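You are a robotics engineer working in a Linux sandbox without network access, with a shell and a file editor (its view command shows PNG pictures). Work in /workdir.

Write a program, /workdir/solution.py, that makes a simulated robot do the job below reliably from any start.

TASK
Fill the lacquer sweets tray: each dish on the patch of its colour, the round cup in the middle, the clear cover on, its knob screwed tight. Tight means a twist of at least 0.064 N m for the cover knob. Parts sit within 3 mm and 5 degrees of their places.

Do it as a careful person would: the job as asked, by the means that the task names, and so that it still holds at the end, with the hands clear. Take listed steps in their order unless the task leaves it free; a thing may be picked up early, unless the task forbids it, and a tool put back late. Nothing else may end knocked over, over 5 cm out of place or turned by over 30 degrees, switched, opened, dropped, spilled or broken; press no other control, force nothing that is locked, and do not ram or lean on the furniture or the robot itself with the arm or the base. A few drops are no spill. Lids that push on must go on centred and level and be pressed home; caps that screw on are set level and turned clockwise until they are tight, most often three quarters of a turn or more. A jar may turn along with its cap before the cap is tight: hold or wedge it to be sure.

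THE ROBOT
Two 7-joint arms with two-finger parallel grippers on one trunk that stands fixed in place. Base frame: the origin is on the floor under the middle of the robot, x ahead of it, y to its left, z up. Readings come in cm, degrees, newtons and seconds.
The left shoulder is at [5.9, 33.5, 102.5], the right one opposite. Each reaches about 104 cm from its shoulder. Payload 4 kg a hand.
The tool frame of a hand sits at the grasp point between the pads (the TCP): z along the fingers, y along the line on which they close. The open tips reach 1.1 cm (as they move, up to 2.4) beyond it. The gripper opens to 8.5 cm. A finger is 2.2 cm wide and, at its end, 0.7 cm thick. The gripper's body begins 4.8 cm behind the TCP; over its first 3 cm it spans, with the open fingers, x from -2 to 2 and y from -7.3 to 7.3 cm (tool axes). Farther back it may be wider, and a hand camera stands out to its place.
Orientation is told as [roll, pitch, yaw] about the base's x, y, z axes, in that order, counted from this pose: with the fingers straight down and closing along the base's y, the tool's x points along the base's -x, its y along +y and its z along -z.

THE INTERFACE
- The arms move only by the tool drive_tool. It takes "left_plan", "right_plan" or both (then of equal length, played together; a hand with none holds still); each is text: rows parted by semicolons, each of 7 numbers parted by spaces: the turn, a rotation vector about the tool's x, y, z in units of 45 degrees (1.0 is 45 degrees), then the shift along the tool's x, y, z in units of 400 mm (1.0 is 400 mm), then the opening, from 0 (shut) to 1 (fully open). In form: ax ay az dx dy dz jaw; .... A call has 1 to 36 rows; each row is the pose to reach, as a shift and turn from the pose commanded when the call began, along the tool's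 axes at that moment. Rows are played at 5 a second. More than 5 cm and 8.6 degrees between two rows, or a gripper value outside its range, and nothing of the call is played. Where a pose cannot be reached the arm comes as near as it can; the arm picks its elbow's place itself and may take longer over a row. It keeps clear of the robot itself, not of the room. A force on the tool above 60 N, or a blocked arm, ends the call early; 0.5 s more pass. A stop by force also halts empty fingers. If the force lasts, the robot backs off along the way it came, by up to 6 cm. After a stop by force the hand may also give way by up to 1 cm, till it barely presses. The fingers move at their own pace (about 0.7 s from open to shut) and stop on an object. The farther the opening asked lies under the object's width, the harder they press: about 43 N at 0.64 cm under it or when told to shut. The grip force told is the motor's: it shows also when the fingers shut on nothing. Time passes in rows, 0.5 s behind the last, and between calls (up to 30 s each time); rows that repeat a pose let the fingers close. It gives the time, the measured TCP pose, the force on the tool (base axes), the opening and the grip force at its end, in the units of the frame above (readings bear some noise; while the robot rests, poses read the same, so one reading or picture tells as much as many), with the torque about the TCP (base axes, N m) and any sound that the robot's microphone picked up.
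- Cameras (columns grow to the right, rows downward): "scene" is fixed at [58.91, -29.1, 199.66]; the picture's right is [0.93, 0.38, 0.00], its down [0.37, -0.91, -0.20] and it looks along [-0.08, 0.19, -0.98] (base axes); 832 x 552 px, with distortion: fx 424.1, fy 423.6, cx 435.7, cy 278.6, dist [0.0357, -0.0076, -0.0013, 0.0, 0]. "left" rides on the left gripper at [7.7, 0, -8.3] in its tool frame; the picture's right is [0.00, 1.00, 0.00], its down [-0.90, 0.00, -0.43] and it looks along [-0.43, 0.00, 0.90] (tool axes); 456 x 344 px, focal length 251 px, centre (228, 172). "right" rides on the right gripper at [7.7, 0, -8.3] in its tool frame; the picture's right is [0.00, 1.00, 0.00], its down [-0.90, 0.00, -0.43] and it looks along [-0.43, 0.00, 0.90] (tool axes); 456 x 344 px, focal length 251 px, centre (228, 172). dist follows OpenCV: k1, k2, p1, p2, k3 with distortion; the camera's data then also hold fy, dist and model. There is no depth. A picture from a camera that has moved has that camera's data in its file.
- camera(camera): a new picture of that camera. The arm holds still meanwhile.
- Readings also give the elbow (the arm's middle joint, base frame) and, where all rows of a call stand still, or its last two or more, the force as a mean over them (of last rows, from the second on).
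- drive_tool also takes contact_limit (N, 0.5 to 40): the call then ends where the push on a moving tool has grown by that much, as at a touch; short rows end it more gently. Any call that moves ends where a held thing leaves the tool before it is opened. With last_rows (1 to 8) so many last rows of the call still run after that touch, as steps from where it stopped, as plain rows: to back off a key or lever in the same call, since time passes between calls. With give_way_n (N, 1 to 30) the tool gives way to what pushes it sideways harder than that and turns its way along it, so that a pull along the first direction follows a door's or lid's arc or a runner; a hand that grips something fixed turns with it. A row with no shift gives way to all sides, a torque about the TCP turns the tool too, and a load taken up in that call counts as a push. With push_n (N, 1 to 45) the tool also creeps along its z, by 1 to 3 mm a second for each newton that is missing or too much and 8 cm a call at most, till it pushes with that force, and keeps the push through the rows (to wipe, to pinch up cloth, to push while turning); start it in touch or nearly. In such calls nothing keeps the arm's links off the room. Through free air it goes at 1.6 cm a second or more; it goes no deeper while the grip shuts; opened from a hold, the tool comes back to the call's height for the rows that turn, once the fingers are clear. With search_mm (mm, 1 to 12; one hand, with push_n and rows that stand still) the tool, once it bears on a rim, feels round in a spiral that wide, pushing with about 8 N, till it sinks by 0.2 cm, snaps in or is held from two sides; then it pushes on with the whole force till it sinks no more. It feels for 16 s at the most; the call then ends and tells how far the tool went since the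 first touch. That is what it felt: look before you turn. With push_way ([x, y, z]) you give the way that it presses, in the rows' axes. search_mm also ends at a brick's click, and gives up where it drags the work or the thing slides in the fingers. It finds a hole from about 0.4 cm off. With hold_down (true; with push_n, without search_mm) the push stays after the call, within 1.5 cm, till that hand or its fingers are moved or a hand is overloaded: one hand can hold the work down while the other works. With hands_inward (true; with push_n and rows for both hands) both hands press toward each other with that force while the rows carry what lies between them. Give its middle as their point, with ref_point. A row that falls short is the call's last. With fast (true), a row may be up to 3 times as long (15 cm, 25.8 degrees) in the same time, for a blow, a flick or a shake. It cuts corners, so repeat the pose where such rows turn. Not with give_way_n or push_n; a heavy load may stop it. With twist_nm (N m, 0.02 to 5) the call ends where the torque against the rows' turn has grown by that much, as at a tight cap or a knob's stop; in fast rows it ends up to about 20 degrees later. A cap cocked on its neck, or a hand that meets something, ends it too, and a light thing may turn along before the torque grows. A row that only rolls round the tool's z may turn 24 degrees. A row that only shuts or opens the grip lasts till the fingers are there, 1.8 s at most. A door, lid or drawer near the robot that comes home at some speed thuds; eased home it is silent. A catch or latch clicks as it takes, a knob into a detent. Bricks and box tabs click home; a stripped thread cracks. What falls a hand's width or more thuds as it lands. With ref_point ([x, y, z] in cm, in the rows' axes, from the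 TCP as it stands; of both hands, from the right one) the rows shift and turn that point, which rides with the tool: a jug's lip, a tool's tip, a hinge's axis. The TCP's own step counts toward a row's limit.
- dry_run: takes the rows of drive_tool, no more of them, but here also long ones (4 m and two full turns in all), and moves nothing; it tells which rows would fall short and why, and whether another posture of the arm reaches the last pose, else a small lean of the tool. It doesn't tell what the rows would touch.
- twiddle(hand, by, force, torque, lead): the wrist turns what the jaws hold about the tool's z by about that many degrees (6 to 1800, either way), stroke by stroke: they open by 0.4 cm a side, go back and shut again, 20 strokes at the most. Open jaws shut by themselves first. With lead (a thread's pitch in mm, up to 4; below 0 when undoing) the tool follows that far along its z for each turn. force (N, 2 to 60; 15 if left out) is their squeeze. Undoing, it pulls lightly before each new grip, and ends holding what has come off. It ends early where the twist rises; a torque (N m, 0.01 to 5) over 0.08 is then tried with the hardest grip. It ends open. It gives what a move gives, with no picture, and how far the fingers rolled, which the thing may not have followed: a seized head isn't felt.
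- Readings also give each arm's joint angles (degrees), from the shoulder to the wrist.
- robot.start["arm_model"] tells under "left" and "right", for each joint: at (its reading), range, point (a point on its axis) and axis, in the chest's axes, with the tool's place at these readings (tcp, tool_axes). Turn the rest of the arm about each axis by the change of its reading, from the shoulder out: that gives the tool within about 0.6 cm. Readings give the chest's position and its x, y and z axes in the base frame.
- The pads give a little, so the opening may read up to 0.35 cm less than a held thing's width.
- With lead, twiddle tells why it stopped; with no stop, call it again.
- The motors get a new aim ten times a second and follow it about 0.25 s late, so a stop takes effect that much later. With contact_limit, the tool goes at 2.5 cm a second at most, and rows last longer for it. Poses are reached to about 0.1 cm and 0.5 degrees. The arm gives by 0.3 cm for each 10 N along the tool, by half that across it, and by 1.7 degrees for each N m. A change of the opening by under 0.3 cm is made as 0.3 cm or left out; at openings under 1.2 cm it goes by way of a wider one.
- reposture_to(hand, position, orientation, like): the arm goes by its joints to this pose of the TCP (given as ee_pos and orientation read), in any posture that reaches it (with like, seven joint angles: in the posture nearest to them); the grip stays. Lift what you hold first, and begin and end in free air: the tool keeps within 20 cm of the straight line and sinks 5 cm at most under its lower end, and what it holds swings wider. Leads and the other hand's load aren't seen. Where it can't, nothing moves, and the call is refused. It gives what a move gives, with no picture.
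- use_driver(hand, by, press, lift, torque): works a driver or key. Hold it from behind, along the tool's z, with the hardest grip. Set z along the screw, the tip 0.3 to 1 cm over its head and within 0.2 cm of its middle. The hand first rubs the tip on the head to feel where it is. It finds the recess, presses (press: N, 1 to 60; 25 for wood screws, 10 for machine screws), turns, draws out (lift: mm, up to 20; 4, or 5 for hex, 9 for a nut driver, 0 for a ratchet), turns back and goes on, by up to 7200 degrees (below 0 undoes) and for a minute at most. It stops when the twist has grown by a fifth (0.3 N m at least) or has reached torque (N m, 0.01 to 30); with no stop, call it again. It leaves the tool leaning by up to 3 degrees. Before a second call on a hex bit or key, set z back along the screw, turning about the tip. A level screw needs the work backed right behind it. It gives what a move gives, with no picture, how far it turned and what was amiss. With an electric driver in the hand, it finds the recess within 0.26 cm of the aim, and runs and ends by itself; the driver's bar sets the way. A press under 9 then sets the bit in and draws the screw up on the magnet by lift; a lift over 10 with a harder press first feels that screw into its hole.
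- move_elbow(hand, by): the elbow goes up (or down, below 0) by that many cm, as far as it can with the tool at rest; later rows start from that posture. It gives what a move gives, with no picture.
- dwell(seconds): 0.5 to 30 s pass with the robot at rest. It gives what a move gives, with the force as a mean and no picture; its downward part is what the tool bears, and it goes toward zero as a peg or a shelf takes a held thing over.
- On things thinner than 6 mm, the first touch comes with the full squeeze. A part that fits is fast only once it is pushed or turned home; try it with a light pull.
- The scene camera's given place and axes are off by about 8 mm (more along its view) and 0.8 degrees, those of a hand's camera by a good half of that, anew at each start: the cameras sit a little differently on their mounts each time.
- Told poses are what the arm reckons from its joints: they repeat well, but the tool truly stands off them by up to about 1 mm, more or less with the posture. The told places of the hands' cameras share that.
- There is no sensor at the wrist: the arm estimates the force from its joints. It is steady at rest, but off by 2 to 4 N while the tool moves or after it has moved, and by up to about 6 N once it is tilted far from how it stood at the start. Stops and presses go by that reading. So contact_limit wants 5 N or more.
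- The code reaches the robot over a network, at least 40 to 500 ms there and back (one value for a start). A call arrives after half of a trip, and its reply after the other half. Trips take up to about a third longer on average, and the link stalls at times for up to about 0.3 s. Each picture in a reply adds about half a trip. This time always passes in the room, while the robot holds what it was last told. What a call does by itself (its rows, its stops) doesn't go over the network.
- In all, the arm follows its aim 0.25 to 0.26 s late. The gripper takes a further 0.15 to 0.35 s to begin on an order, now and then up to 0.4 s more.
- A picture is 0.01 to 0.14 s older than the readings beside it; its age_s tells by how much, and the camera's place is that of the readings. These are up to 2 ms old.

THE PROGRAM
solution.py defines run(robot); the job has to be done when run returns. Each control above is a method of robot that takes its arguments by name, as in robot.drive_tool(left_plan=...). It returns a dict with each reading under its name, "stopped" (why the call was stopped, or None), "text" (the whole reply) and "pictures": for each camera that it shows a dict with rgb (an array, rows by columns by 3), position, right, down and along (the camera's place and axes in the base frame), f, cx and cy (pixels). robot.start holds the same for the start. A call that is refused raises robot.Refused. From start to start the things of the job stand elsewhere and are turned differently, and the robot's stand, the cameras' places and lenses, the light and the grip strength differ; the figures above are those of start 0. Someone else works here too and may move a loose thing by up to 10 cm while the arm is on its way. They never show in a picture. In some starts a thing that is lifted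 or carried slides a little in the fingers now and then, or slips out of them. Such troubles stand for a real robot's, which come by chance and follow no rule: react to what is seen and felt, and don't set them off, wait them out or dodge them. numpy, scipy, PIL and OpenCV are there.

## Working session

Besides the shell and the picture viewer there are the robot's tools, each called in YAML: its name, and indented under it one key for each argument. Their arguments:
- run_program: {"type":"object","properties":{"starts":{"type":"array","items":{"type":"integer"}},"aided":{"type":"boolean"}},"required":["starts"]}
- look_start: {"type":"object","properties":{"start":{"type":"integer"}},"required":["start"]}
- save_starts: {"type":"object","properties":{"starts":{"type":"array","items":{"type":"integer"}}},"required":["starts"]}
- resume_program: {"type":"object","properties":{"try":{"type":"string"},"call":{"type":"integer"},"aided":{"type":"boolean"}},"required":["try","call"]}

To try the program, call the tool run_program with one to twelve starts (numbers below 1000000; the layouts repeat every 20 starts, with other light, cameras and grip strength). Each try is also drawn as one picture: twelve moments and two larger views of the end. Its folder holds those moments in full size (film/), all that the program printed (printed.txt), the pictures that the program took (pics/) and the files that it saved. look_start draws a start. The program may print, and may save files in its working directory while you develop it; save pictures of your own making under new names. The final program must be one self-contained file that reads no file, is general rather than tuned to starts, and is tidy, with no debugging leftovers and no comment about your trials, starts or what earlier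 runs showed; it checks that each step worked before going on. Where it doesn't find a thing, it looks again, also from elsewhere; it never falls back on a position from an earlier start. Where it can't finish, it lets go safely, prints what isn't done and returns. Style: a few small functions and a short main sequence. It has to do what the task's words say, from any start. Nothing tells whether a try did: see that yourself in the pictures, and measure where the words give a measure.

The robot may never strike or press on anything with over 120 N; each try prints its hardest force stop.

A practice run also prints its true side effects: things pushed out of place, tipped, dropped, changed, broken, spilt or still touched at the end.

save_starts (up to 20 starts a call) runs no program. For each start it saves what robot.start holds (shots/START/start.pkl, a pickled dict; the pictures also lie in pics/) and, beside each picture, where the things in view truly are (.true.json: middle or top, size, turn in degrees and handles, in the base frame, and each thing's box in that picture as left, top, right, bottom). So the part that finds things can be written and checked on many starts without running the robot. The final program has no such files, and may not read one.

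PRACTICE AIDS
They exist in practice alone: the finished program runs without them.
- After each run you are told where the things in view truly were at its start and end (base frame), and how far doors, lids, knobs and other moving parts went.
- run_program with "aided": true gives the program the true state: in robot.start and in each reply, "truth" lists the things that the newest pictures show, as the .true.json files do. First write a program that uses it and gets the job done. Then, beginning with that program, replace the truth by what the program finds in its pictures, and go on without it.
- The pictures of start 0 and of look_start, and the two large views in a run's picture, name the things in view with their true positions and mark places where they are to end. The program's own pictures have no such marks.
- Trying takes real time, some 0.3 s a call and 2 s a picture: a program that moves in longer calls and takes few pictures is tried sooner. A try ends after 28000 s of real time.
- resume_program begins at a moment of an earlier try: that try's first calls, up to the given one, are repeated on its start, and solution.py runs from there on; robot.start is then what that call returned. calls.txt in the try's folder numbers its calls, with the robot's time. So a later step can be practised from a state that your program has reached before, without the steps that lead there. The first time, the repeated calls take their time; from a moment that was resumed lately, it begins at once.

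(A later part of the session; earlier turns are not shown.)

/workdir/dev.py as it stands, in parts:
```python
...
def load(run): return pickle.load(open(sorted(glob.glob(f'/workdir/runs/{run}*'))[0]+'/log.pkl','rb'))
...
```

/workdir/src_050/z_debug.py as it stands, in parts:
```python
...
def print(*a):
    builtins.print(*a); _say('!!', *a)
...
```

```bash
cd /workdir && cat src/f_job.py src/z_debug.py; cat dev.py brief.py sheet.py chk.py build.sh
```

```text
# ---------------------------------------------------------------- picking and placing

def grip_pose(thing, turn):
    """The level pose of a hand that grips a thing. It reaches deeper round one that lies tilted."""
    x, y, z = apply(thing.pose, (0, 0, thing.grip))
    return upright(x, y, z + tip_length(thing.width) - tilt_of(thing.pose) / 40, yaw_of(thing.pose) + turn)


def best_turn(table, hand, thing, goal):
    """The turn of the hand against a thing that leaves it most room and keeps the wrist off its limits."""
    obstacles, points = table.obstacles(thing), hand_points(hand.opening)

    def cost(turn):
        grip = grip_pose(thing, turn)
        windings = [hand.winding(pose) for pose in ([grip] if thing.is_round else [grip, goal @ upright(0, 0, 0, turn)])]
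        crowding = np.exp(-1.5 * obstacles.query(apply(grip, points))[0]).sum()
        return crowding + .3 * sum(abs(wound - 180) > 170 for wound in windings) + abs(windings[0] - hand.wound) / 5000

    return min(range(0, 360, 15) if thing.is_round else (90, 270), key=cost)


def reach_for(table, hand, thing, goal=None):
    """Bring the open fingers round a thing, after a last look from just above it."""
    for _ in range(6):
        expected, tilt = thing.pose, tilt_of(thing.pose)
        if not reaches(hand, expected) or tilt > 55:
            break
        hand.opening, over = min(thing.width + SLACK + tilt / 25, 8.5), thing.height - thing.grip + 1.5 + tilt / 15
        turn = best_turn(table, hand, thing, goal)
        travel(table, hand, raised(grip_pose(thing, turn), over))
        if not table.spot(table.look(hand), thing, SURE - .1 * bool(thing.lean)):
            find(table, thing)
        elif norm(apply(expected, thing.body) - apply(thing.pose, thing.body), axis=1).max() < .8:
            grip, thing.touched = grip_pose(thing, turn), True
            hand.move(raised(grip, over))
            hand.move(grip, step=.3, contact_limit=7)
            if hand.pose[2, 3] - grip[2, 3] < .3 + tilt / 40:
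                return
            hand.rise(over)
    raise Trouble(f'the fingers did not get round the {thing.name}')


def pick(table, hand, thing, goal=None):
    try:
        reach_for(table, hand, thing, goal)
    except Trouble:
        if thing in table.dishes and not thing.lean:
            pull_clear(table, thing)
        raise
    hand.grip(thing)
    thing.rest = None
    hand.rise(1.5)


def look_in_hand(table, hand):
    """Take a view and measure in it how the load sits in the fingers. A tilt must earn its place."""
    view, thing = table.look(hand), hand.load
    fits = [fit(view, thing, thing.pose, view.cover_heights([]), freedom, reach) for freedom in (HELD, LOOSE) for reach in (.15, .5, 1.2)]
    pose, score = max(fits, key=lambda result: result[1] - .04 * tilt_of(inv(thing.pose) @ result[0]))
    if score > SURE - .05:
        thing.pose, hand.hold = pose, inv(hand.pose) @ pose
    return view


def carry_over(table, hand, goal, height, wound=None):
    """Carry the load to a height over its goal. A round load may arrive turned any way."""
    if not reaches(hand, goal):
        raise Trouble(f'the place for the {hand.load.name} is out of reach')
    pose = hand.placing(raised(goal, height))
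    if hand.load.is_round:
        pose = hand.station(*pose[:3, 3], wound or np.clip(hand.wound, 20, 340))
    travel(table, hand, pose)


def lower(hand, goal, height=-.5):
    """Line the load up over its goal and lower it to a height, or till it bears; gives the height that it came to."""
    if hand.load.is_round:
        goal = goal @ upright(0, 0, 0, yaw_of(inv(goal) @ hand.load.pose))
    hand.move(hand.placing(raised(goal, hand.load.pose[2, 3] - goal[2, 3])))
    hand.move(hand.placing(raised(goal, height)), .3 if height > 0 else .12, contact_limit=6)
    return hand.load.pose[2, 3] - goal[2, 3]


def set_on(table, hand, base, seat, heights, wound=None):
    """Lower the load to its seat on a base, with a look at both from each of these heights; gives by how much it missed."""
    carry_over(table, hand, base.pose @ seat, heights[0], wound)
    for looked_before, height in enumerate((*heights[1:], -.5)):
        expected = base.pose
        if not table.spot(look_in_hand(table, hand), base, SURE - .1) and not looked_before:
            find(table, base)
            return np.inf
        if apart(expected, base.pose) > (.4 if looked_before else 1):
            return np.inf
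        above = lower(hand, base.pose @ seat, height)
    return abs(above)


def let_go(hand):
    hand.release()
    hand.rise(5)


def free_spots(table, thing, hands, margin=4, near=30, far=67):
    """Spots of the table that these hands reach, the best first: close to a thing, and with a margin round it."""
    cells = table.cells[:, :, 1]
    room = np.minimum(table.obstacles(thing).query(cells)[0] - thing.radius, margin)
    merit = room - 3 * np.maximum(max(thing.radius + 3, 7) - ndimage.distance_transform_edt(table.top()), 0)
    merit -= .03 * norm(cells - thing.pose[:3, 3], axis=2)
    for hand in hands:
        distance = norm(cells[..., :2] - hand.shoulder[:2, 3], axis=2)
        merit -= 9 * np.abs(distance - np.clip(distance, near, far))
    return table.cells[:, :, 0].reshape(-1, 3)[np.argsort(-merit, axis=None)]


def set_down(table, hand, spot, wound=None):
    carry_over(table, hand, spot, 4, wound)
    look_in_hand(table, hand)
    lower(hand, spot)
    let_go(hand)


def set_aside(table, hand, *others):
    set_down(table, hand, upright(*free_spots(table, hand.load, (hand, *others))[0], yaw_of(hand.load.pose)))


def take_away(table, thing, *others):
    """Move a thing to a free spot, which these other hands reach too."""
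    hand = nearest_hand(table, thing.pose)
    pick(table, hand, thing, thing.pose)
    set_aside(table, hand, *others)


def pull_clear(table, dish):
    """Move a dish to a free spot by its outer corners, for when no finger fits beside its ends."""
    across = upright(CORNERS, 0, 0, -90)
    edges, body = moved(dish.edges, inv(across)), apply(inv(across), dish.body)
    crosswise = Thing(dish.name, edges, dish.key, body, np.ptp(body[:, 0]), dish.grip, is_round=False)
    crosswise.pose, dish.pose, dish.rest = dish.pose @ across, None, None
    try:
        take_away(table, crosswise)
    finally:
        dish.pose = crosswise.pose @ inv(across)


def turn_over(table, hand):
    """Lay a fallen thing at a free spot, take it anew with a leaning hand, and lean the other way by a quarter turn."""
    thing, obstacles, end = hand.load, table.obstacles(hand.load), min(abs(hand.load.lean), 90) - 28

    def leaning(spot, lean, height):
        return spot @ frame((0, 0, thing.grip + .6 + height), (0, lean, 0)) @ upright(0, 0, tip_length(thing.width) - .5)

    def room(spot):
        points = [apply(leaning(spot, lean, 0), hand_points(thing.width + SLACK)) for lean in (-28, end)]
        return min(obstacles.query(np.vstack(points))[0].min(), obstacles.query(spot[:3, 3])[0] - thing.radius - 2, 3)

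    places = free_spots(table, thing, [hand], 12, 48, 60)[:400:3]
    spot = max((hand.station(*place, wound) for place in places for wound in (110, 90, 250, 270)), key=room)
    laid = spot @ upright(0, 0, 0, 90 * np.sign(thing.lean))
    set_down(table, hand, laid, hand.winding(spot))
    travel(table, hand, leaning(spot, 0, thing.height + 2.5))
    hand.move(leaning(spot, -28, thing.height + .5))
    hand.move(leaning(spot, -28, 0), .3, contact_limit=7)
    hand.grip(thing)
    hand.move(leaning(spot, -28, 3.5))
    hand.move(leaning(spot, end, 3.5))
    hand.move(leaning(spot, end, -.2), .12, contact_limit=6)
    hand.release()
    hand.move(leaning(spot, end, 8.5))
    hand.move(leaning(spot, 0, 8.5))
    thing.pose = laid


def fetch(table, thing, goal):
    """Pick a thing up, upright and level, with a hand that reaches its goal; gives that hand."""
    for _ in range(5):
        hand = nearest_hand(table, thing.pose, goal)
        if not (reaches(hand, thing.pose) and reaches(hand, goal)):
            take_away(table, thing, nearest_hand(table, goal))
            continue
        pick(table, hand, thing, goal)
        if tilt_of(hand.hold) > 3:
            set_aside(table, hand)
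        elif thing.lean:
            turn_over(table, hand)
        else:
            return hand
    raise Trouble(f'the {thing.name} could not be taken up upright')


def bring(table, thing):
    """Take a thing to its seat in the tray. A finger needs the cup's place to set a dish down."""
    if apart(thing.pose, table.tray.pose @ thing.seat) < .5 and review(table, thing):
        return
    if thing in table.dishes and table.cup.rest is not None:
        take_away(table, table.cup)
    for _ in range(2):      # a dish that ends over half its tolerance out is set once more
        hand = fetch(table, thing, table.tray.pose @ thing.seat)
        if not any(set_on(table, hand, table.tray, thing.seat, (4, 1.6)) < .25 for _ in range(5)):
            raise Trouble(f'the {thing.name} does not go down on its seat')
        let_go(hand)
        if not review(table, thing):
            raise Trouble(f'the {thing.name} is off its seat')
        if thing not in table.dishes or apart(thing.rest, thing.seat) < .15:
            break


# ---------------------------------------------------------------- the knob

FIRM = .13          # N m: twice the twist that counts as tight


def take_hold(hand, thing):
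    """Wind the open hand back round the knob by whole flutes, and grip it."""
    hand.roll(-30 * round(((180 - hand.wound) * hand.sign + 150) / 30) - 10)
    hand.move(raised(upright(*thing.pose[:3, 3], yaw_of(hand.pose)), thing.grip + tip_length(thing.width)))
    hand.roll(10)       # takes up the wrist's own friction
    hand.grip(thing)


def thread_takes(table, hand):
    """Turn the knob on the stud and raise it a little: if the cover comes with it, lower it again and let go."""
    hand.roll(300, 10, wait=3, push_n=8)
    cover, down = table.cover, hand.pose
    hand.rise(1.7)
    view = table.look(hand)
    pose, score = fit(view, cover, raised(cover.pose, .6), table.hiding(view, cover), LOOSE, .9)
    if score > SURE and pose[2, 3] < cover.pose[2, 3] + .6:
        return False
    hand.move(raised(down, -.3), .15, contact_limit=6)
    let_go(hand)
    if score <= SURE:
        raise Trouble('the cover was not seen under the knob')
    return True


def start_knob(table, knob):
    """Set the knob on the cover's stud, unless it has dropped there, and turn it till its thread has taken."""
    cover, on_stud = table.cover, upright(0, 0, STUD - .18)
    if apart(knob.pose, cover.pose) < cover.radius:
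        find(table, cover)
        find(table, knob)
    sits = apart(knob.pose, cover.pose) < .8
    if sits:
        reach_for(table, hand := nearest_hand(table, knob.pose), knob)
        take_hold(hand, knob)
    else:
        hand = fetch(table, knob, cover.pose)
    for _ in range(5):
        if (sits or set_on(table, hand, cover, on_stud, (3,), 180 + 155 * hand.sign) < .6) and thread_takes(table, hand):
            table.things.remove(knob)
            return add_knob(cover, knob)
        sits = False
    raise Trouble('the knob does not take the thread')


def stroke(hand, cover, angle):
    """Turn the knob clockwise under a push that holds the cover still.
    Gives the twist that the knob bears at the end: what the wrist loses when the fingers open."""
    level = cover.pose[2, 3]
    take_hold(hand, cover)
    hand.roll(angle, 12, wait=3, push_n=10, twist_nm=.25)
    if hand.stopped:
        hand.roll(8, 2, wait=3, push_n=10)
    borne = hand.twist
    hand.release()
    cover.pose[2, 3] = level        # the fingers creep down the knob, but the cover does not sink
    return borne - hand.twist


def screw(table, cover, strokes=3):
    """Turn the knob for so many strokes, or till it has been firm twice running; gives the twist that it bore both times."""
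    hand, twists = nearest_hand(table, cover.pose), [0.]
    reach_for(table, hand, cover)
    while len(twists) <= strokes and min(twists[-2:]) < FIRM:
        twists.append(stroke(hand, cover, 20 if twists[-1] >= FIRM else 300))
    hand.rise(5)
    return min(twists[-2:])


def tighten(table, cover):
    parts = (*table.dishes, table.cup, cover)
    if not review(table, *parts):
        close(table, cover)
    twist = screw(table, cover, 16)
    if twist < FIRM:
        raise Trouble('the knob does not come tight')
    if not review(table, *parts):
        raise Trouble('a part has come off its seat')
    return twist


# ---------------------------------------------------------------- the job

def make_safe(table):
    """Put down whatever is held and lift the hands clear."""
    for hand in table.hands:
        if hand.load:
            set_aside(table, hand)
        elif hand.pose[2, 3] < TABLE + 12:
            hand.rise(5)


def attempt(table, step, thing):
    """Do a step, and after any trouble look for the thing and begin the step anew."""
    for again in range(7):
        try:
            if again:
                make_safe(table)
                find(table, thing)
            return step(table, thing)
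        except Trouble as trouble:
            print('Trouble:', trouble)
    raise Trouble(f'gave up on the {thing.name}')


def fill(table):
    """Bring the dishes and then the cup, till all are seen on their seats together."""
    parts = sorted(table.dishes, key=lambda dish: dish.pose[1, 3]) + [table.cup]
    for _ in range(3):
        for part in parts:
            if part.rest is None:
                attempt(table, bring, part)
        if review(table, *parts):
            return
    raise Trouble('the tray does not stay filled')


def close(table, cover):
    """Put the cover on the filled tray. If it has fallen on the tray, take it off first."""
    if apart(cover.pose, table.tray.pose) < 2 * cover.radius:
        take_away(table, cover)
    fill(table)
    bring(table, cover)


def withdraw(table):
    for _ in range(3):
        with contextlib.suppress(Trouble):
            make_safe(table)
            return [park(table, hand) for hand in table.hands]


def run(robot):
    table = Table(robot)
    try:
        attempt(table, survey, table.tray)
        fill(table)
        attempt(table, start_knob, table.knob)
        attempt(table, screw, table.cover)
        attempt(table, close, table.cover)
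        twist = attempt(table, tighten, table.cover)
        print(f'Done: the tray is filled and covered, and the knob bore a twist of {twist:.2f} N m.')
    except Trouble as trouble:
        missing = [thing.name for thing in (*table.dishes, table.cup, table.cover) if thing.rest is None]
        print(f'Not done, {trouble}. Not in place: {", ".join(missing) or "nothing"}. The knob is not known to be tight.')
    withdraw(table)


# ======== development only ========
import pickle, time, builtins
_F = []
def _say(*a):
    if not _F: _F.append(open('debug.txt', 'w'))
    builtins.print(*a, file=_F[0], flush=True)
np.set_printoptions(suppress=True, linewidth=200, precision=2)
def print(*a):
    builtins.print(*a); _say('!!', *a)
_LOG = {'looks': [], 'n': 0}
def _p(p): return 'None' if p is None else f'({p[0,3]:.2f},{p[1,3]:.2f},{p[2,3]:.2f} y{yaw_of(p):.1f} t{tilt_of(p):.1f})'
_play = Hand.play
def _dplay(self, rows, **g):
    try: _play(self, rows, **g)
    finally:
        _LOG['n'] += 1
        r = _LOG['last']
        extra = [l for l in r['text'].split('\n') if not any(l.startswith(k) for k in ('left joints', 'right joints', 't:', 'left_', 'right_', 'chest', 'left mean', 'right mean', 'stopped'))]
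        _say(f"  {_LOG['n']} t{r['t']} {self.side[0]} n{len(rows)} {_p(self.pose)} w{self.wound:.0f} j {np.round(r[self.side+'_joint angles']).astype(int).tolist()} jaw {self.width} {self.squeeze} F{r[self.side+'_ft_force']} Tz {r[self.side+'_wrist_torque'][2]} {g or ''} {(self.stopped or '')[:150]} {extra or ''}")
Hand.play = _dplay
_rep = Hand.reposture
def _drep(self, goal):
    _rep(self, goal); _LOG['n'] += 1
    _say(f"  {_LOG['n']} REPOSTURE {self.side} {_p(self.pose)} w{self.wound:.0f} j {self.joints} {self.stopped}")
Hand.reposture = _drep
_look = Table.look
def _dlook(self, hand):
    v = _look(self, hand); _LOG['n'] += 1
    _LOG['looks'].append(dict(n=_LOG['n'], side=hand.side, pic=_LOG['last']['pictures'][hand.side], width=hand.width, camera=hand.camera, hand=hand.pose, load=hand.load and hand.load.name, hold=hand.hold,
                              poses={t.name: t.pose for t in self.things}, rests={t.name: t.rest for t in self.things}, truth=_LOG['last'].get('truth')))
    _say(f"  {_LOG['n']} LOOK {hand.side}")
    return v
Table.look = _dlook
_search = Table.search
def _dsearch(self, view, thing):
    r = _search(self, view, thing); _say(f'     search {thing.name}{getattr(thing, "lean", "")} {_p(r[0])} {r[1]:.2f}'); return r
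Table.search = _dsearch
_refit = Table.refit
def _drefit(self, view, thing, *a):
    import sys
    r = _refit(self, view, thing, *a)
    if sys._getframe(1).f_code.co_name == 'rest_of': _say(f'     seated? {thing.name} {_p(inv(self.tray.pose @ thing.seat) @ r[0])} {r[1]:.2f}')
    return r
Table.refit = _drefit
def _trace(name):
    f = globals()[name]
    def g(*a, **k):
        _say('>', name, *[getattr(x, 'name', getattr(x, 'side', '')) for x in a if not isinstance(x, np.ndarray)])
        r = f(*a, **k)
        if name == 'calibrate': _say('   mount', a[1].camera[:3, 3], turn_of(a[1].camera), 'tray', _p(a[0].tray.pose), bool(r))
        elif name == 'review': _say('   < review', r, *[x.name[:3] + _p(inv(a[0].tray.pose @ x.seat) @ x.pose) for x in a[1:]])
        elif isinstance(r, (bool, float, np.bool_, np.floating)): _say('   <', name, r)
        return r
    globals()[name] = g
for _n in ('calibrate', 'find', 'pick', 'set_on', 'bring', 'review', 'start_knob', 'screw', 'thread_takes', 'tighten', 'set_aside', 'lower', 'let_go', 'stroke', 'turn_over', 'pull_clear', 'close', 'make_safe'):
    if _n in globals(): _trace(_n)
if 'look_in_hand' in globals():
    _lih = look_in_hand
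    def look_in_hand(table, hand, *a):
        b = hand.hold
        try: return _lih(table, hand, *a)
        finally: _say('     hold', _p(b), '->', _p(hand.hold), turn_of(inv(b) @ hand.hold))
_fit = fit
def fit(view, thing, *a, **k):
    r = _fit(view, thing, *a, **k)
    import sys
    if sys._getframe(1).f_code.co_name not in ('refit', '<listcomp>', 'look_in_hand'): _say(f'     fit {thing.name} {_p(r[0])} {r[1]:.2f}')
    return r
class _Robot:
    def __init__(s, r): s.r, s.start, s.Refused = r, r.start, r.Refused
    def __getattr__(s, k):
        def f(**a):
            _LOG['last'] = getattr(s.r, k)(**a); return _LOG['last']
        return f
_init = Table.__init__
def _dinit(self, robot): _init(self, robot); _LOG['table'] = self
Table.__init__ = _dinit
_run = run
def run(robot):
    t0 = time.process_time()
    try: _run(_Robot(robot))
    finally:
        t = _LOG['table']
        pickle.dump(dict(looks=_LOG['looks'], start=_LOG.get('start', robot.start), solid=t.solid, poses={x.name: x.pose for x in t.things}, cameras=[h.camera for h in t.hands]), open('log.pkl', 'wb'))
        _say('cpu', time.process_time() - t0, 'calls', _LOG['n'], 'looks', len(_LOG['looks']))
        for x in t.things: _say(x.name, _p(x.pose))
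import pickle,glob,sys,json
exec(open('/workdir/clean.py').read())
np.set_printoptions(suppress=True,linewidth=200,precision=2)
def load(run): return pickle.load(open(sorted(glob.glob(f'/workdir/runs/{run}*'))[0]+'/log.pkl','rb'))
class FakeRobot:
    def __init__(s,start): s.start=start
def P(p): return 'None' if p is None else f'({p[0,3]:.2f},{p[1,3]:.2f},{p[2,3]:.2f} y{yaw_of(p):.1f} t{tilt_of(p):.1f})'
def state(L,n):
    k=[x for x in L['looks'] if x['n']==n][0]
    t=Table(FakeRobot(L['start']))
    for x in t.things: x.pose,x.rest=k['poses'].get(x.name),k['rests'].get(x.name)
    if 'knob' not in k['poses']: add_knob(t.cover,t.knob); t.things.remove(t.knob)
    t.tray.edges=tray_edges(t.dishes)
    h=t.hands[k['side']=='right']; h.pose,h.width=k['hand'],k['width']
    if 'cameras' in L: h.camera=L['cameras'][k['side']=='right']
    else:
        e=np.eye(4); e[:3]=np.transpose([k['pic'][q] for q in ('right','down','along','position')]); h.camera=inv(h.pose)@frame(e[:3,3],turn_of(e))@L['mounts'][k['side']=='right']
    return t,View(k['pic'],h),k
def overlay(v,k,items,z=3,crop=None):
    im=cv2.resize(k['pic']['rgb'][...,::-1].copy(),None,fx=z,fy=z,interpolation=cv2.INTER_CUBIC)
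    for thing,pose,H in items:
        e=moved(thing.seen_from(apply(inv(pose),v.eye[:3,3])),pose); f,s=shows(e,v,H); e2=only(e,s)
        if not s.any(): continue
        sp,nm,ok=match(e2,v,2.); pr=v.project(e2.at); d=np.abs(((pr-sp)*nm).sum(1))
        pix=v.focal/norm(pose[:3,3]-v.eye[:3,3])
        for p,o,dd in zip(pr,ok,d): cv2.circle(im,tuple((((p+.5)*z-.5)*4).round().astype(int)),5,(0,255,0) if o and dd<max(.9,.07*pix) else (0,200,255) if o else (0,0,255),-1,cv2.LINE_AA,2)
    if crop: im=im[crop[1]*z:crop[3]*z,crop[0]*z:crop[2]*z]
    return im
import re,sys,glob
best=None;out=[]
def flush():
    global best
    if best: out.append('      best '+best[1]); best=None
for l in open(glob.glob(f'runs/{sys.argv[1]}*/debug.txt')[0]):
    l=l.rstrip()
    m=re.match(r'\s+search ((?:\w+ dish|cup|knob|cover)\S+) (\(.*\)) ([\d.]+)',l)
    if m:
        if not best or float(m[3])>best[0]: best=(float(m[3]),l.strip()[7:])
        continue
    flush()
    if l.startswith('!!') or re.match(r'> (turn_over|pull_clear|find|pick|set_aside)',l): out.append(l[:90])
    elif 'LOOK' in l: out.append(l[:20])
    elif 'stopped' in l and 'contact_limit\': 7' in l: out.append(l[:50]+' STOP')
s='\n'.join(out); s=re.sub(r'LOOK (\w)\w+\n +best',r'L\1',s); s=re.sub(r'\n +\d+ LOOK \w+(?=\n)','',s)
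print(s)
import sys,glob,cv2,numpy as np
run=sorted(glob.glob(f'runs/{sys.argv[1]}*'))[0]
fs=[f for f in sorted(glob.glob(run+'/pics/*.png'),key=lambda f:int(f.split('/')[-1].split('_')[0])) if 'scene' not in f]
num=lambda f:int(f.split('/')[-1].split('_')[0])
a,b=(int(v) for v in sys.argv[2].split('-')); fs=[f for f in fs if a<=num(f)<=b]
k=float(sys.argv[3]) if len(sys.argv)>3 else 1; n=int(sys.argv[4]) if len(sys.argv)>4 else 4
ims=[]
for f in fs:
    im=cv2.resize(cv2.imread(f),None,fx=k,fy=k,interpolation=cv2.INTER_CUBIC if k>1 else cv2.INTER_AREA); cv2.putText(im,f.split('/')[-1][:-4],(5,18),0,.6,(0,255,255),2); ims.append(im)
while len(ims)%n: ims.append(0*ims[0])
cv2.imwrite('v/s.png',np.vstack([np.hstack(ims[i:i+n]) for i in range(0,len(ims),n)]))
# each line: start, then x y yaw of tray, red, yellow, green, pink, blue, purple, then x y of cup, cover
import sys, numpy as np
for line in sys.stdin:
    v=[float(x) for x in line.split()]
    if not v: continue
    s,t,d,c=v[0],v[1:4],np.reshape(v[4:22],(6,3)),np.reshape(v[22:26],(2,2))
    a=np.radians(t[2]+90+60*np.arange(6)); want=np.c_[t[0]+5.73*np.cos(a),t[1]+5.73*np.sin(a)]
    print(int(s),'dish mm',np.round(10*np.linalg.norm(d[:,:2]-want,axis=1),1).max(),'deg',np.abs((d[:,2]-t[2]-60*np.arange(6)+180)%360-180).max(),'cup, cover mm',np.round(10*np.linalg.norm(c-t[:2],axis=1),1))
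#!/bin/bash
cd /workdir; cat src/[a-y]_*.py > clean.py
if [ "$1" = clean ]; then cp clean.py solution.py; else cat clean.py src/z_debug.py > solution.py; fi
python -c "exec(open('solution.py').read())" && wc -l clean.py
```

```bash
cd /workdir && grep -n "start_knob" runs/055_start219/debug.txt | head; sed -n "$(grep -n 'start_knob' runs/055_start219/debug.txt | head -1 | cut -d: -f1),+70p" runs/055_start219/debug.txt | cut -c1-190
```

```text
497:> start_knob  knob
590:> start_knob  knob
685:> start_knob  knob
780:> start_knob  knob
891:> start_knob  knob
970:> start_knob  knob
1041:> start_knob  knob
> start_knob  knob
> pick  right knob
  231 t441.5 r n16 (44.49,-15.19,88.90 y-120.0 t0.2) w146 j [33, 26, 11, 105, -7, 50, 42] jaw 3.96 0.1 F[-1.0, 1.2, 1.6] Tz -0.04   
  232 LOOK right
     search knob0 (44.45,-15.24,82.00 y0.0 t0.0) 0.90
  233 t442.5 r n1 (44.40,-15.25,88.88 y-120.1 t0.2) w146 j [33, 26, 11, 105, -7, 49, 42] jaw 3.96 0.0 F[-0.5, 1.9, 1.8] Tz -0.1   
  234 t445.7 r n13 (44.43,-15.24,85.24 y-120.1 t0.2) w146 j [32, 30, 10, 108, -8, 43, 42] jaw 3.96 0.0 F[-1.4, 1.2, 1.8] Tz 0.14 {'contact_limit': 7}  
  235 t447.6 r n1 (44.42,-15.23,85.26 y-120.1 t0.2) w146 j [32, 30, 10, 108, -8, 43, 42] jaw 2.92 22.4 F[0.1, 1.3, 2.3] Tz 0.16   
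  236 t448.4 r n1 (44.44,-15.18,86.81 y-120.1 t0.2) w146 j [32, 28, 10, 106, -7, 46, 42] jaw 2.92 22.8 F[-0.1, 1.0, -2.3] Tz -0.16   
> set_on  right cover  
  237 t449.4 r n2 (44.44,-15.09,89.29 y-120.1 t0.3) w146 j [32, 26, 11, 104, -6, 51, 41] jaw 2.92 22.6 F[0.7, 0.1, 0.2] Tz -0.08   
  238 t454.0 r n20 (55.17,-31.64,94.16 y-72.4 t0.1) w75 j [3, 30, 2, 86, -1, 64, 107] jaw 2.92 22.9 F[-1.0, 1.5, 0.4] Tz -0.07   
  239 t456.2 r n8 (55.18,-31.58,94.08 y-22.9 t0.2) w25 j [-5, 31, -11, 86, 6, 64, 150] jaw 2.92 22.4 F[-1.6, 0.8, 0.6] Tz -0.13   
  240 LOOK right
     hold (-0.00,0.03,-3.26 y120.1 t0.2) -> (-0.04,-0.03,-3.21 y120.1 t0.2) [-0. -0.  0.]
     search cover0 (55.27,-31.61,82.00 y0.0 t0.0) 0.20
> find  cover
  241 t458.1 r n5 (55.13,-31.59,99.02 y-23.0 t0.2) w25 j [-6, 28, -12, 81, 6, 72, 150] jaw 2.92 22.4 F[-0.8, 2.6, -0.7] Tz -0.14   
  242 LOOK right
     search cover0 (55.25,-31.66,82.00 y0.0 t0.0) 0.15
  243 t460.0 r n5 (55.15,-31.58,104.01 y-23.0 t0.2) w25 j [-5, 26, -10, 74, 5, 80, 152] jaw 2.92 22.6 F[-3.3, 1.4, 1.1] Tz 0.0   
  244 LOOK right
     search cover0 (55.26,-31.66,82.00 y0.0 t0.0) 0.18
  245 t464.9 r n20 (55.21,-31.59,100.00 y-143.0 t0.0) w145 j [12, 27, 16, 80, -8, 74, 42] jaw 2.92 22.2 F[-1.1, 0.7, -1.2] Tz -0.06   
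  246 t465.7 r n1 (55.21,-31.59,100.02 y-142.9 t0.0) w145 j [12, 27, 16, 80, -8, 74, 42] jaw 2.92 22.8 F[-1.1, 0.7, -1.2] Tz -0.05   
  247 LOOK right
     search cover0 (55.27,-31.66,82.00 y0.0 t0.0) 0.30
  248 t470.5 r n19 (55.25,-31.57,99.96 y97.3 t0.3) w265 j [28, 31, 44, 80, -22, 77, -66] jaw 2.92 22.6 F[0.8, 1.0, 1.2] Tz -0.09   
  249 LOOK right
     search cover0 (55.25,-31.64,82.00 y0.0 t0.0) 0.15
  250 t475.3 r n20 (39.95,-43.94,108.00 y150.9 t0.1) w192 j [21, 7, 45, 94, -5, 81, -4] jaw 2.92 22.7 F[-0.6, 1.4, 0.5] Tz 0.07   
  251 t479.9 r n20 (39.96,-43.95,107.97 y-62.0 t0.2) w45 j [10, 6, 33, 94, -4, 80, 140] jaw 2.92 22.7 F[-1.1, 1.6, 1.6] Tz -0.06   
  252 t481.5 r n5 (39.99,-43.98,108.00 y-32.4 t0.1) w15 j [8, 6, 29, 94, -3, 80, 170] jaw 2.92 22.8 F[-0.6, 0.4, 1.1] Tz 0.0   
  253 t484.8 l n13 (44.95,21.98,105.99 y3.5 t0.2) w20 j [25, 13, 13, 89, -3, 78, 164] jaw 6.71 0.0 F[1.7, -1.4, 1.0] Tz -0.22   
  254 LOOK left
     search cover0 (42.78,4.23,82.00 y0.0 t0.0) 0.08
  255 t489.1 l n17 (52.02,25.03,105.97 y89.8 t0.3) w100 j [31, 23, 33, 78, -12, 83, 91] jaw 6.71 0.1 F[-0.7, 0.8, 2.1] Tz -0.03   
  256 LOOK left
     search cover0 (55.21,-31.60,82.00 y0.0 t0.0) 0.00
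  257 t493.1 l n16 (57.94,25.07,105.95 y170.9 t0.2) w180 j [34, 36, 52, 64, -27, 92, 20] jaw 6.71 0.0 F[0.0, -1.4, 2.0] Tz -0.01   
  258 LOOK left
     search cover0 (42.64,2.35,82.00 y0.0 t0.0) 0.09
  259 t497.1 l n16 (51.95,45.00,106.01 y164.4 t0.1) w150 j [16, 28, 51, 76, -21, 86, 49] jaw 6.71 0.0 F[0.2, 2.3, 3.5] Tz -0.11   
  260 LOOK left
     search cover0 (43.13,67.74,82.00 y0.0 t0.0) 0.12
  261 t501.9 l n20 (39.97,44.02,105.97 y67.9 t0.2) w50 j [19, 8, 44, 98, -6, 77, 137] jaw 6.71 0.1 F[-0.4, 1.0, 1.0] Tz -0.15   
  262 t503.7 l n6 (40.02,44.04,105.95 y32.5 t0.1) w15 j [15, 8, 38, 97, -5, 77, 172] jaw 6.71 0.1 F[0.5, 0.4, -0.5] Tz -0.06   
  263 LOOK left
     search cover0 (43.61,32.27,82.00 y0.0 t0.0) 0.03
  264 t508.1 l n18 (32.08,7.95,106.07 y-24.6 t0.3) w20 j [51, 7, 9, 96, -2, 77, 163] jaw 6.71 0.0 F[-0.2, 1.3, 0.7] Tz -0.13   
  265 LOOK left
     search cover0 (34.28,-18.57,82.00 y0.0 t0.0) 0.08
  266 t512.6 l n18 (39.99,44.08,108.07 y32.7 t0.2) w15 j [14, 6, 36, 94, -4, 80, 171] jaw 6.71 0.0 F[-0.7, -1.5, 0.3] Tz -0.04   
  267 t515.8 r n13 (45.00,-21.93,106.12 y-3.3 t0.1) w20 j [28, 13, 15, 89, -4, 78, 165] jaw 2.92 22.5 F[-0.8, 2.4, 0.3] Tz 0.03   
  268 LOOK right
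     search cover0 (55.23,-31.66,82.00 y0.0 t0.0) 0.16
  269 t520.0 r n17 (51.96,-24.96,105.98 y-89.6 t0.1) w100 j [32, 24, 35, 78, -13, 83, 92] jaw 2.92 22.3 F[-1.2, 2.3, 1.8] Tz -0.03   
  270 LOOK right
     search cover0 (55.25,-31.65,82.00 y0.0 t0.0) 0.16
  271 t524.1 r n16 (57.99,-24.96,106.00 y-170.6 t0.2) w180 j [34, 35, 52, 65, -27, 91, 20] jaw 2.92 22.6 F[0.0, 1.6, 1.0] Tz -0.02   
  272 LOOK right
     search cover0 (55.22,-31.58,82.00 y0.0 t0.0) 0.16
  273 t528.0 r n15 (51.97,-45.08,105.98 y-164.1 t0.1) w150 j [17, 28, 53, 76, -22, 86, 50] jaw 2.92 22.7 F[0.0, 1.1, 2.1] Tz -0.09   
  274 LOOK right
     search cover0 (55.33,-31.70,82.00 y0.0 t0.0) 0.16
  275 t532.8 r n20 (40.03,-44.01,106.02 y-62.2 t0.1) w45 j [17, 8, 41, 97, -5, 77, 142] jaw 2.92 21.9 F[-0.7, 1.8, 0.2] Tz 0.09   
  276 t534.4 r n5 (39.99,-44.04,105.98 y-32.4 t0.0) w15 j [17, 8, 40, 97, -5, 77, 172] jaw 2.92 22.6 F[-1.1, 0.9, 1.1] Tz 0.07   
  277 LOOK right
     search cover0 (55.30,-31.71,82.00 y0.0 t0.0) 0.17
  278 t538.9 r n18 (31.95,-7.97,106.05 y24.8 t0.3) w20 j [48, 7, 5, 96, -1, 77, 162] jaw 2.92 22.1 F[0.0, -0.2, 0.5] Tz -0.01   
  279 LOOK right
```

```bash
cd /workdir && grep -n -i "force\|66" runs/055_start276/debug.txt | grep -i "60 N\|66" | grep -v "^[0-9]*: *search" | grep -i "stop\|force" | cut -c1-330 | head -20
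```

```text
180:  72 t166.7 r n18 (46.02,7.12,86.37 y-151.0 t0.1) w196 j [55, 45, 18, 76, -14, 62, -6] jaw 5.69 25.3 F[-1.9, 0.8, 0.0] Tz -0.18 {'contact_limit': 6} stopped in row 18 (right hand): the force on the tool changed by as much as was asked; the commanded pose now lies on the row's line, as far along as  
295:  124 t280.2 l n4 (66.83,20.93,95.37 y-162.1 t9.0) w210 j [17, 42, 18, 65, -18, 69, -16] jaw 6.64 0.1 F[-2.5, 0.1, 3.3] Tz -0.08  stopped in row 4 (left hand): the force on the tool passed its limit at 66 N (the readings are from after the stop); the commanded pose is now the mea ['stops so far: 1, the hardest at 66 N']
296:  125 t285.1 l n20 (65.91,21.47,88.76 y-161.5 t2.4) w210 j [19, 47, 19, 65, -16, 68, -19] jaw 6.68 0.1 F[-1.4, 0.6, -0.4] Tz 0.09 {'contact_limit': 7}  ['stops so far: 1, the hardest at 66 N']
297:  126 t288.8 l n14 (65.39,21.29,85.57 y-162.2 t0.4) w209 j [20, 50, 19, 66, -15, 67, -19] jaw 6.68 0.2 F[-1.9, 0.8, -0.4] Tz 0.07 {'contact_limit': 7}  ['stops so far: 1, the hardest at 66 N']
298:  127 t290.3 l n1 (65.40,21.30,85.60 y-162.2 t0.3) w209 j [20, 50, 19, 66, -15, 67, -19] jaw 5.69 24.1 F[-1.8, 0.9, 0.0] Tz 0.07   ['stops so far: 1, the hardest at 66 N']
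299:  128 t291.4 l n1 (65.36,21.25,87.02 y-162.1 t0.4) w210 j [20, 49, 19, 64, -15, 69, -20] jaw 5.69 24.4 F[-0.6, 0.3, -1.3] Tz -0.02   ['stops so far: 1, the hardest at 66 N']
301:  129 t294.2 l n9 (65.35,21.23,103.64 y-162.0 t0.4) w210 j [18, 44, 19, 43, -13, 94, -23] jaw 5.69 23.8 F[-0.5, 1.5, -1.9] Tz 0.03   ['stops so far: 1, the hardest at 66 N']
302:  130 t299.1 l n20 (54.82,2.23,103.57 y103.4 t0.2) w136 j [32, 39, -1, 52, 1, 89, 44] jaw 5.69 24.0 F[-1.1, 1.6, -1.2] Tz 0.0   ['stops so far: 1, the hardest at 66 N']
303:  131 t300.6 l n3 (54.79,2.19,103.62 y89.1 t0.4) w122 j [30, 38, -4, 53, 3, 88, 57] jaw 5.69 23.9 F[-1.2, 0.4, -1.6] Tz 0.0   ['stops so far: 1, the hardest at 66 N']
304:  132 t307.0 l n7 (54.78,2.24,90.33 y89.0 t0.3) w122 j [30, 43, -3, 70, 2, 67, 57] jaw 5.69 23.9 F[-1.2, -0.5, -1.5] Tz 0.05 {'contact_limit': 10}  ['stops so far: 1, the hardest at 66 N']
309:  134 t308.7 l n1 (54.71,2.12,90.35 y89.5 t0.4) w122 j [31, 43, -3, 70, 2, 67, 57] jaw 5.69 24.4 F[-1.2, 0.0, -1.2] Tz 0.06   ['stops so far: 1, the hardest at 66 N']
310:  135 t311.2 l n8 (54.69,2.19,87.96 y89.5 t0.3) w122 j [31, 44, -3, 72, 3, 64, 56] jaw 5.69 24.2 F[-0.5, 1.0, -1.3] Tz 0.1 {'contact_limit': 6}  ['stops so far: 1, the hardest at 66 N']
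316:  137 t312.9 l n1 (54.70,2.18,88.00 y89.5 t0.4) w122 j [31, 44, -3, 72, 3, 64, 56] jaw 5.69 24.6 F[-0.4, 0.9, -1.2] Tz 0.1   ['stops so far: 1, the hardest at 66 N']
317:  138 t317.4 l n18 (54.71,2.16,86.39 y89.5 t0.5) w122 j [31, 45, -3, 73, 3, 62, 56] jaw 5.69 24.1 F[-1.9, 0.3, -0.2] Tz 0.23 {'contact_limit': 6} stopped in row 18 (left hand): the force on the tool changed by as much as was asked; the commanded pose now lies on the row's line, as far along as t ['stops so far: 1, the hardes
321:  139 t318.9 l n1 (54.72,2.17,86.39 y89.5 t0.5) w122 j [31, 45, -3, 73, 3, 62, 56] jaw 6.71 0.2 F[-1.8, 0.2, -0.8] Tz 0.23   ['stops so far: 1, the hardest at 66 N']
322:  140 t320.4 l n3 (54.72,2.20,91.45 y89.6 t0.6) w122 j [31, 42, -3, 69, 3, 68, 56] jaw 6.71 0.0 F[-0.9, 1.4, -1.9] Tz -0.04   ['stops so far: 1, the hardest at 66 N']
324:  141 t322.7 l n7 (49.06,2.17,99.03 y86.3 t0.2) w122 j [32, 33, -6, 72, 3, 76, 56] jaw 6.71 0.1 F[-0.8, 1.6, 0.3] Tz 0.02   ['stops so far: 1, the hardest at 66 N']
331:  143 t327.7 l n17 (43.11,33.12,88.53 y126.0 t0.3) w127 j [5, 21, 8, 114, -4, 45, 58] jaw 6.71 0.2 F[-1.4, 0.6, -0.8] Tz 0.16   ['stops so far: 1, the hardest at 66 N']
334:  145 t329.4 l n1 (42.91,32.89,88.54 y125.5 t0.2) w127 j [6, 21, 8, 115, -4, 45, 58] jaw 6.71 0.1 F[-1.2, 0.4, -0.8] Tz 0.11   ['stops so far: 1, the hardest at 66 N']
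335:  146 t332.3 l n10 (42.94,32.86,85.58 y125.5 t0.3) w127 j [5, 24, 7, 117, -4, 40, 59] jaw 6.71 0.0 F[-1.0, 0.9, -1.0] Tz 0.11 {'contact_limit': 7}  ['stops so far: 1, the hardest at 66 N']
```

```bash
cd /workdir && sed -n 255,300p runs/055_start276/debug.txt | cut -c1-230; cat runs/055_start276/printed.txt | tail -20 | cut -c1-400
```

```text
  107 t240.1 l n7 (48.98,2.20,98.98 y93.2 t0.1) w129 j [36, 32, 1, 73, -1, 75, 52] jaw 6.71 0.0 F[-0.6, -0.4, -0.6] Tz -0.1   
  108 LOOK left
     search tray0 (49.05,2.24,82.00 y-0.6 t0.0) 0.99
     seated? pink dish (-0.06,-0.05,0.00 y0.1 t0.0) 0.98
   < review True pin(-0.06,-0.05,0.00 y0.1 t0.0)
> bring  red dish
> pick  left red dish
  109 t245.8 l n20 (53.44,12.01,93.68 y10.8 t0.3) w35 j [13, 35, -18, 80, 11, 67, 137] jaw 6.71 0.1 F[-1.8, -0.7, -0.5] Tz 0.11   
  110 t247.7 l n5 (57.92,21.91,88.45 y22.6 t0.4) w35 j [4, 40, -13, 82, 9, 60, 138] jaw 6.71 0.1 F[-2.3, 0.4, -1.2] Tz -0.09   
  111 LOOK left
     search red dish0 (57.80,21.87,82.00 y112.5 t0.0) 1.00
  112 t249.4 l n1 (57.79,21.84,88.45 y22.6 t0.3) w35 j [4, 39, -13, 82, 9, 60, 138] jaw 6.71 0.1 F[-2.1, 0.7, -0.8] Tz 0.13   
  113 t252.3 l n10 (57.81,21.91,85.58 y22.6 t0.4) w35 j [5, 41, -13, 84, 10, 56, 137] jaw 6.71 0.1 F[-2.1, 1.0, -0.4] Tz 0.02 {'contact_limit': 7}  
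  114 t253.8 l n1 (57.82,21.89,85.59 y22.6 t0.4) w35 j [5, 41, -13, 84, 10, 56, 137] jaw 4.72 0.1 F[-2.0, 1.0, -0.4] Tz 0.02   
  115 t255.5 l n1 (57.82,21.89,85.59 y22.6 t0.4) w35 j [5, 41, -13, 84, 10, 56, 137] jaw 6.61 0.0 F[-2.0, 1.1, -0.3] Tz 0.02   
!! Trouble: the fingers missed the red dish
> make_safe 
  116 t257.1 l n3 (57.73,21.91,90.62 y22.6 t0.4) w35 j [4, 38, -14, 81, 10, 63, 138] jaw 6.61 0.2 F[-1.7, 0.5, -0.8] Tz -0.2   
> find  red dish
  117 t259.3 l n7 (57.75,21.89,99.01 y22.7 t0.3) w35 j [4, 33, -14, 72, 7, 75, 140] jaw 6.61 0.1 F[-1.3, 0.6, -1.3] Tz -0.03   
  118 LOOK left
     search red dish0 (65.46,21.36,82.00 y108.4 t0.0) 1.00
     search red dish90 (64.42,22.14,82.00 y23.0 t0.0) 0.25
     search red dish-90 (64.39,20.91,82.00 y-42.3 t0.0) 0.39
     search red dish90 (65.01,22.42,82.00 y-157.2 t0.0) 0.23
     search red dish-90 (65.01,22.42,82.00 y-157.2 t0.0) 0.23
     search red dish180 (66.41,21.39,82.00 y78.0 t0.0) 0.26
> bring  red dish
> pick  left red dish
  119 t264.0 l n2 (57.70,21.93,101.73 y22.7 t0.4) w35 j [4, 32, -14, 69, 7, 80, 140] jaw 6.61 0.1 F[-1.2, 0.5, -1.2] Tz -0.21   
  120 t268.9 l n20 (65.45,21.28,101.67 y132.9 t0.1) w145 j [15, 44, 10, 47, -7, 90, 40] jaw 6.61 0.0 F[-2.0, 0.5, -0.5] Tz 0.04   
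  121 t271.8 l n10 (65.47,21.40,101.70 y-161.8 t0.2) w210 j [19, 44, 22, 47, -15, 90, -22] jaw 6.61 0.1 F[0.1, -0.1, -0.7] Tz 0.02   
  122 t275.9 l n7 (65.54,21.34,95.47 y-161.9 t0.7) w210 j [20, 45, 21, 57, -15, 80, -20] jaw 6.64 0.5 F[-1.9, 1.0, -0.4] Tz -0.06 {'contact_limit': 10} stopped in row 5 (left hand): the force on the tool changed by as much as was 
  123 LOOK left
     search red dish0 (65.45,21.27,82.00 y108.2 t0.0) 0.95
     search red dish90 (65.95,21.28,82.00 y-102.0 t0.0) 0.34
     search red dish-90 (66.57,21.22,82.00 y78.4 t0.0) 0.50
     search red dish90 (66.64,20.52,82.00 y-41.6 t0.0) 0.17
     search red dish-90 (66.93,20.39,82.00 y-91.9 t0.0) 0.18
     search red dish180 (66.41,21.29,82.00 y78.2 t0.0) 0.26
  124 t280.2 l n4 (66.83,20.93,95.37 y-162.1 t9.0) w210 j [17, 42, 18, 65, -18, 69, -16] jaw 6.64 0.1 F[-2.5, 0.1, 3.3] Tz -0.08  stopped in row 4 (left hand): the force on the tool passed its limit at 66 N (the readings are from 
  125 t285.1 l n20 (65.91,21.47,88.76 y-161.5 t2.4) w210 j [19, 47, 19, 65, -16, 68, -19] jaw 6.68 0.1 F[-1.4, 0.6, -0.4] Tz 0.09 {'contact_limit': 7}  ['stops so far: 1, the hardest at 66 N']
  126 t288.8 l n14 (65.39,21.29,85.57 y-162.2 t0.4) w209 j [20, 50, 19, 66, -15, 67, -19] jaw 6.68 0.2 F[-1.9, 0.8, -0.4] Tz 0.07 {'contact_limit': 7}  ['stops so far: 1, the hardest at 66 N']
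  127 t290.3 l n1 (65.40,21.30,85.60 y-162.2 t0.3) w209 j [20, 50, 19, 66, -15, 67, -19] jaw 5.69 24.1 F[-1.8, 0.9, 0.0] Tz 0.07   ['stops so far: 1, the hardest at 66 N']
  128 t291.4 l n1 (65.36,21.25,87.02 y-162.1 t0.4) w210 j [20, 49, 19, 64, -15, 69, -20] jaw 5.69 24.4 F[-0.6, 0.3, -1.3] Tz -0.02   ['stops so far: 1, the hardest at 66 N']
> set_on  left tray 
Trouble: the pink dish slipped out of the fingers
Trouble: the fingers missed the red dish
Done: the tray is filled and covered, and the knob bore a twist of 0.33 N m.
```

```bash
cd /workdir && rm -f v/s.png; ls runs/055_start276/pics | head -80 | tr '\n' ' '; sed -n 120,128p runs/055_start276/calls.txt | cut -c1-900
```

```text
000_left.json 000_left.png 000_right.json 000_right.png 000_scene.json 000_scene.png 001_left.json 001_left.png 002_right.json 002_right.png 006_left.json 006_left.png 009_left.json 009_left.png 011_left.json 011_left.png 014_left.json 014_left.png 017_left.json 017_left.png 021_left.json 021_left.png 025_left.json 025_left.png 029_right.json 029_right.png 032_right.json 032_right.png 034_right.json 034_right.png 037_right.json 037_right.png 040_right.json 040_right.png 043_right.json 043_right.png 047_right.json 047_right.png 053_right.json 053_right.png 063_right.json 063_right.png 066_right.json 066_right.png 074_right.json 074_right.png 078_right.json 078_right.png 088_right.json 088_right.png 091_right.json 091_right.png 098_right.json 098_right.png 106_left.json 106_left.png 115_left.json 115_left.png 117_left.json 117_left.png 125_left.json 125_left.png 129_left.json 129_left.png 136_left.json 136_left.png 139_left.json 139_left.png 147_left.json 147_left.png 153_left.json 153_left.png 165_left.json 165_left.png 168_left.json 168_left.png 175_left.json 175_left.png 177_left.json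 177_left.png 120 268.9 s drive_tool
121 271.8 s drive_tool
122 275.9 s drive_tool
123 276.4 s camera
124 280.2 s drive_tool
125 285.1 s drive_tool
126 288.8 s drive_tool
127 290.3 s drive_tool
128 291.4 s drive_tool
```

```bash
cd /workdir && ls runs/055_start276 runs/055_start276/film; rm -f v/s.png; python sheet.py 055_start276 136-155 1.3 2; python - <<'E'
import json
for d in json.load(open('/workdir/shots/276/pics/000_scene.true.json')) if isinstance(json.load(open('/workdir/shots/276/pics/000_scene.true.json')),list) else [json.load(open('/workdir/shots/276/pics/000_scene.true.json'))]: print(str(d)[:2500])
E
```

```text
runs/055_start276:
calls.txt
debug.txt
film
film.png
log.pkl
pics
printed.txt
solution.py

runs/055_start276/film:
00_0s.png
01_22s.png
02_64s.png
03_103s.png
04_130s.png
05_167s.png
06_238s.png
07_301s.png
08_373s.png
09_463s.png
10_649s.png
11_751s.png
{'time_s': 0.0, 'things': [{'name': 'lacquer sweets tray', 'centre': [48.9, 2.2, 83.0], 'size': [19.4, 19.4, 2.0], 'yaw': -91.0, 'tilt': 0, 'foot_top_z': [82.0, 84.0], 'box': [411, 286, 504, 380]}, {'name': 'red sweets dish', 'centre': [57.8, 21.8, 83.5], 'size': [8.1, 5.8, 3.0], 'yaw': 23.0, 'tilt': 0, 'foot_top_z': [82.0, 85.0], 'box': [480, 417, 514, 457]}, {'name': 'yellow sweets dish', 'centre': [42.9, 32.8, 83.5], 'size': [8.1, 5.8, 3.0], 'yaw': -54.0, 'tilt': 0, 'foot_top_z': [82.0, 85.0], 'box': [564, 406, 608, 437]}, {'name': 'green sweets dish', 'centre': [49.9, -14.8, 83.5], 'size': [8.1, 5.8, 3.0], 'yaw': 91.0, 'tilt': 0, 'foot_top_z': [82.0, 85.0], 'box': [382, 257, 417, 293]}, {'name': 'pink sweets dish', 'centre': [43.4, 21.0, 83.5], 'size': [8.1, 5.8, 3.0], 'yaw': 96.0, 'tilt': 0, 'foot_top_z': [82.0, 85.0], 'box': [527, 359, 542, 388]}, {'name': 'blue sweets dish', 'centre': [54.6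, 43.5, 83.5], 'size': [8.1, 5.8, 3.0], 'yaw': -68.0, 'tilt': 0, 'foot_top_z': [82.0, 85.0], 'box': [562, 484, 604, 523]}, {'name': 'purple sweets dish', 'centre': [40.8, -15.2, 83.5], 'size': [8.1, 5.8, 3.0], 'yaw': 113.0, 'tilt': 0, 'foot_top_z': [82.0, 85.0], 'box': [412, 229, 447, 262]}, {'name': 'round sweets cup', 'centre': [59.2, -20.0, 84.2], 'size': [5.8, 5.8, 4.4], 'yaw': -124.0, 'tilt': 0, 'foot_top_z': [82.0, 86.4], 'box': [331, 276, 361, 306]}, {'name': 'clear tray cover', 'centre': [51.7, -38.6, 85.0], 'size': [18.9, 18.9, 6.0], 'yaw': -11.0, 'tilt': 0, 'foot_top_z': [82.0, 88.0], 'box': [263, 157, 357, 250]}, {'name': 'cover knob', 'centre': [48.7, -22.8, 83.5], 'size': [3.0, 3.0, 3.1], 'yaw': 176.0, 'tilt': 0, 'foot_top_z': [82.0, 85.1], 'box': [366, 239, 381, 255]}, {'name': 'pestle', 'centre': [68.0, 15.0, 90.0], 'size': [4.2, 4.2, 16.0], 'yaw': -90.0, 'tilt': 0, 'foot_top_z': [82.0, 98.0], 'box': [425, 435, 446, 470]}, {'name': 'stone mortar', 'centre': [73.0, 3.0, 86.3], 'size': [14.4, 13.7, 8.6], 'yaw': -90.0, 'tilt': 0, 'foot_top_z': [82.0, 90.6], 'box': [334, 387, 410, 465]}, {'name': 'juice glass', 'centre': [70.0, 37.0, 86.0], 'size': [6.6, 6.3, 8.0], 'yaw': -82.0, 'tilt': 0, 'foot_top_z': [82.0, 90.0], 'box': [493, 519, 531, 564]}, {'name': 'tea cup', 'centre': [68.0, 45.0, 84.1], 'size': [5.8, 5.5, 4.3], 'yaw': -86.0, 'tilt': 0, 'foot_top_z': [82.0, 86.3], 'box': [532, 546, 562, 565]}]}
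```

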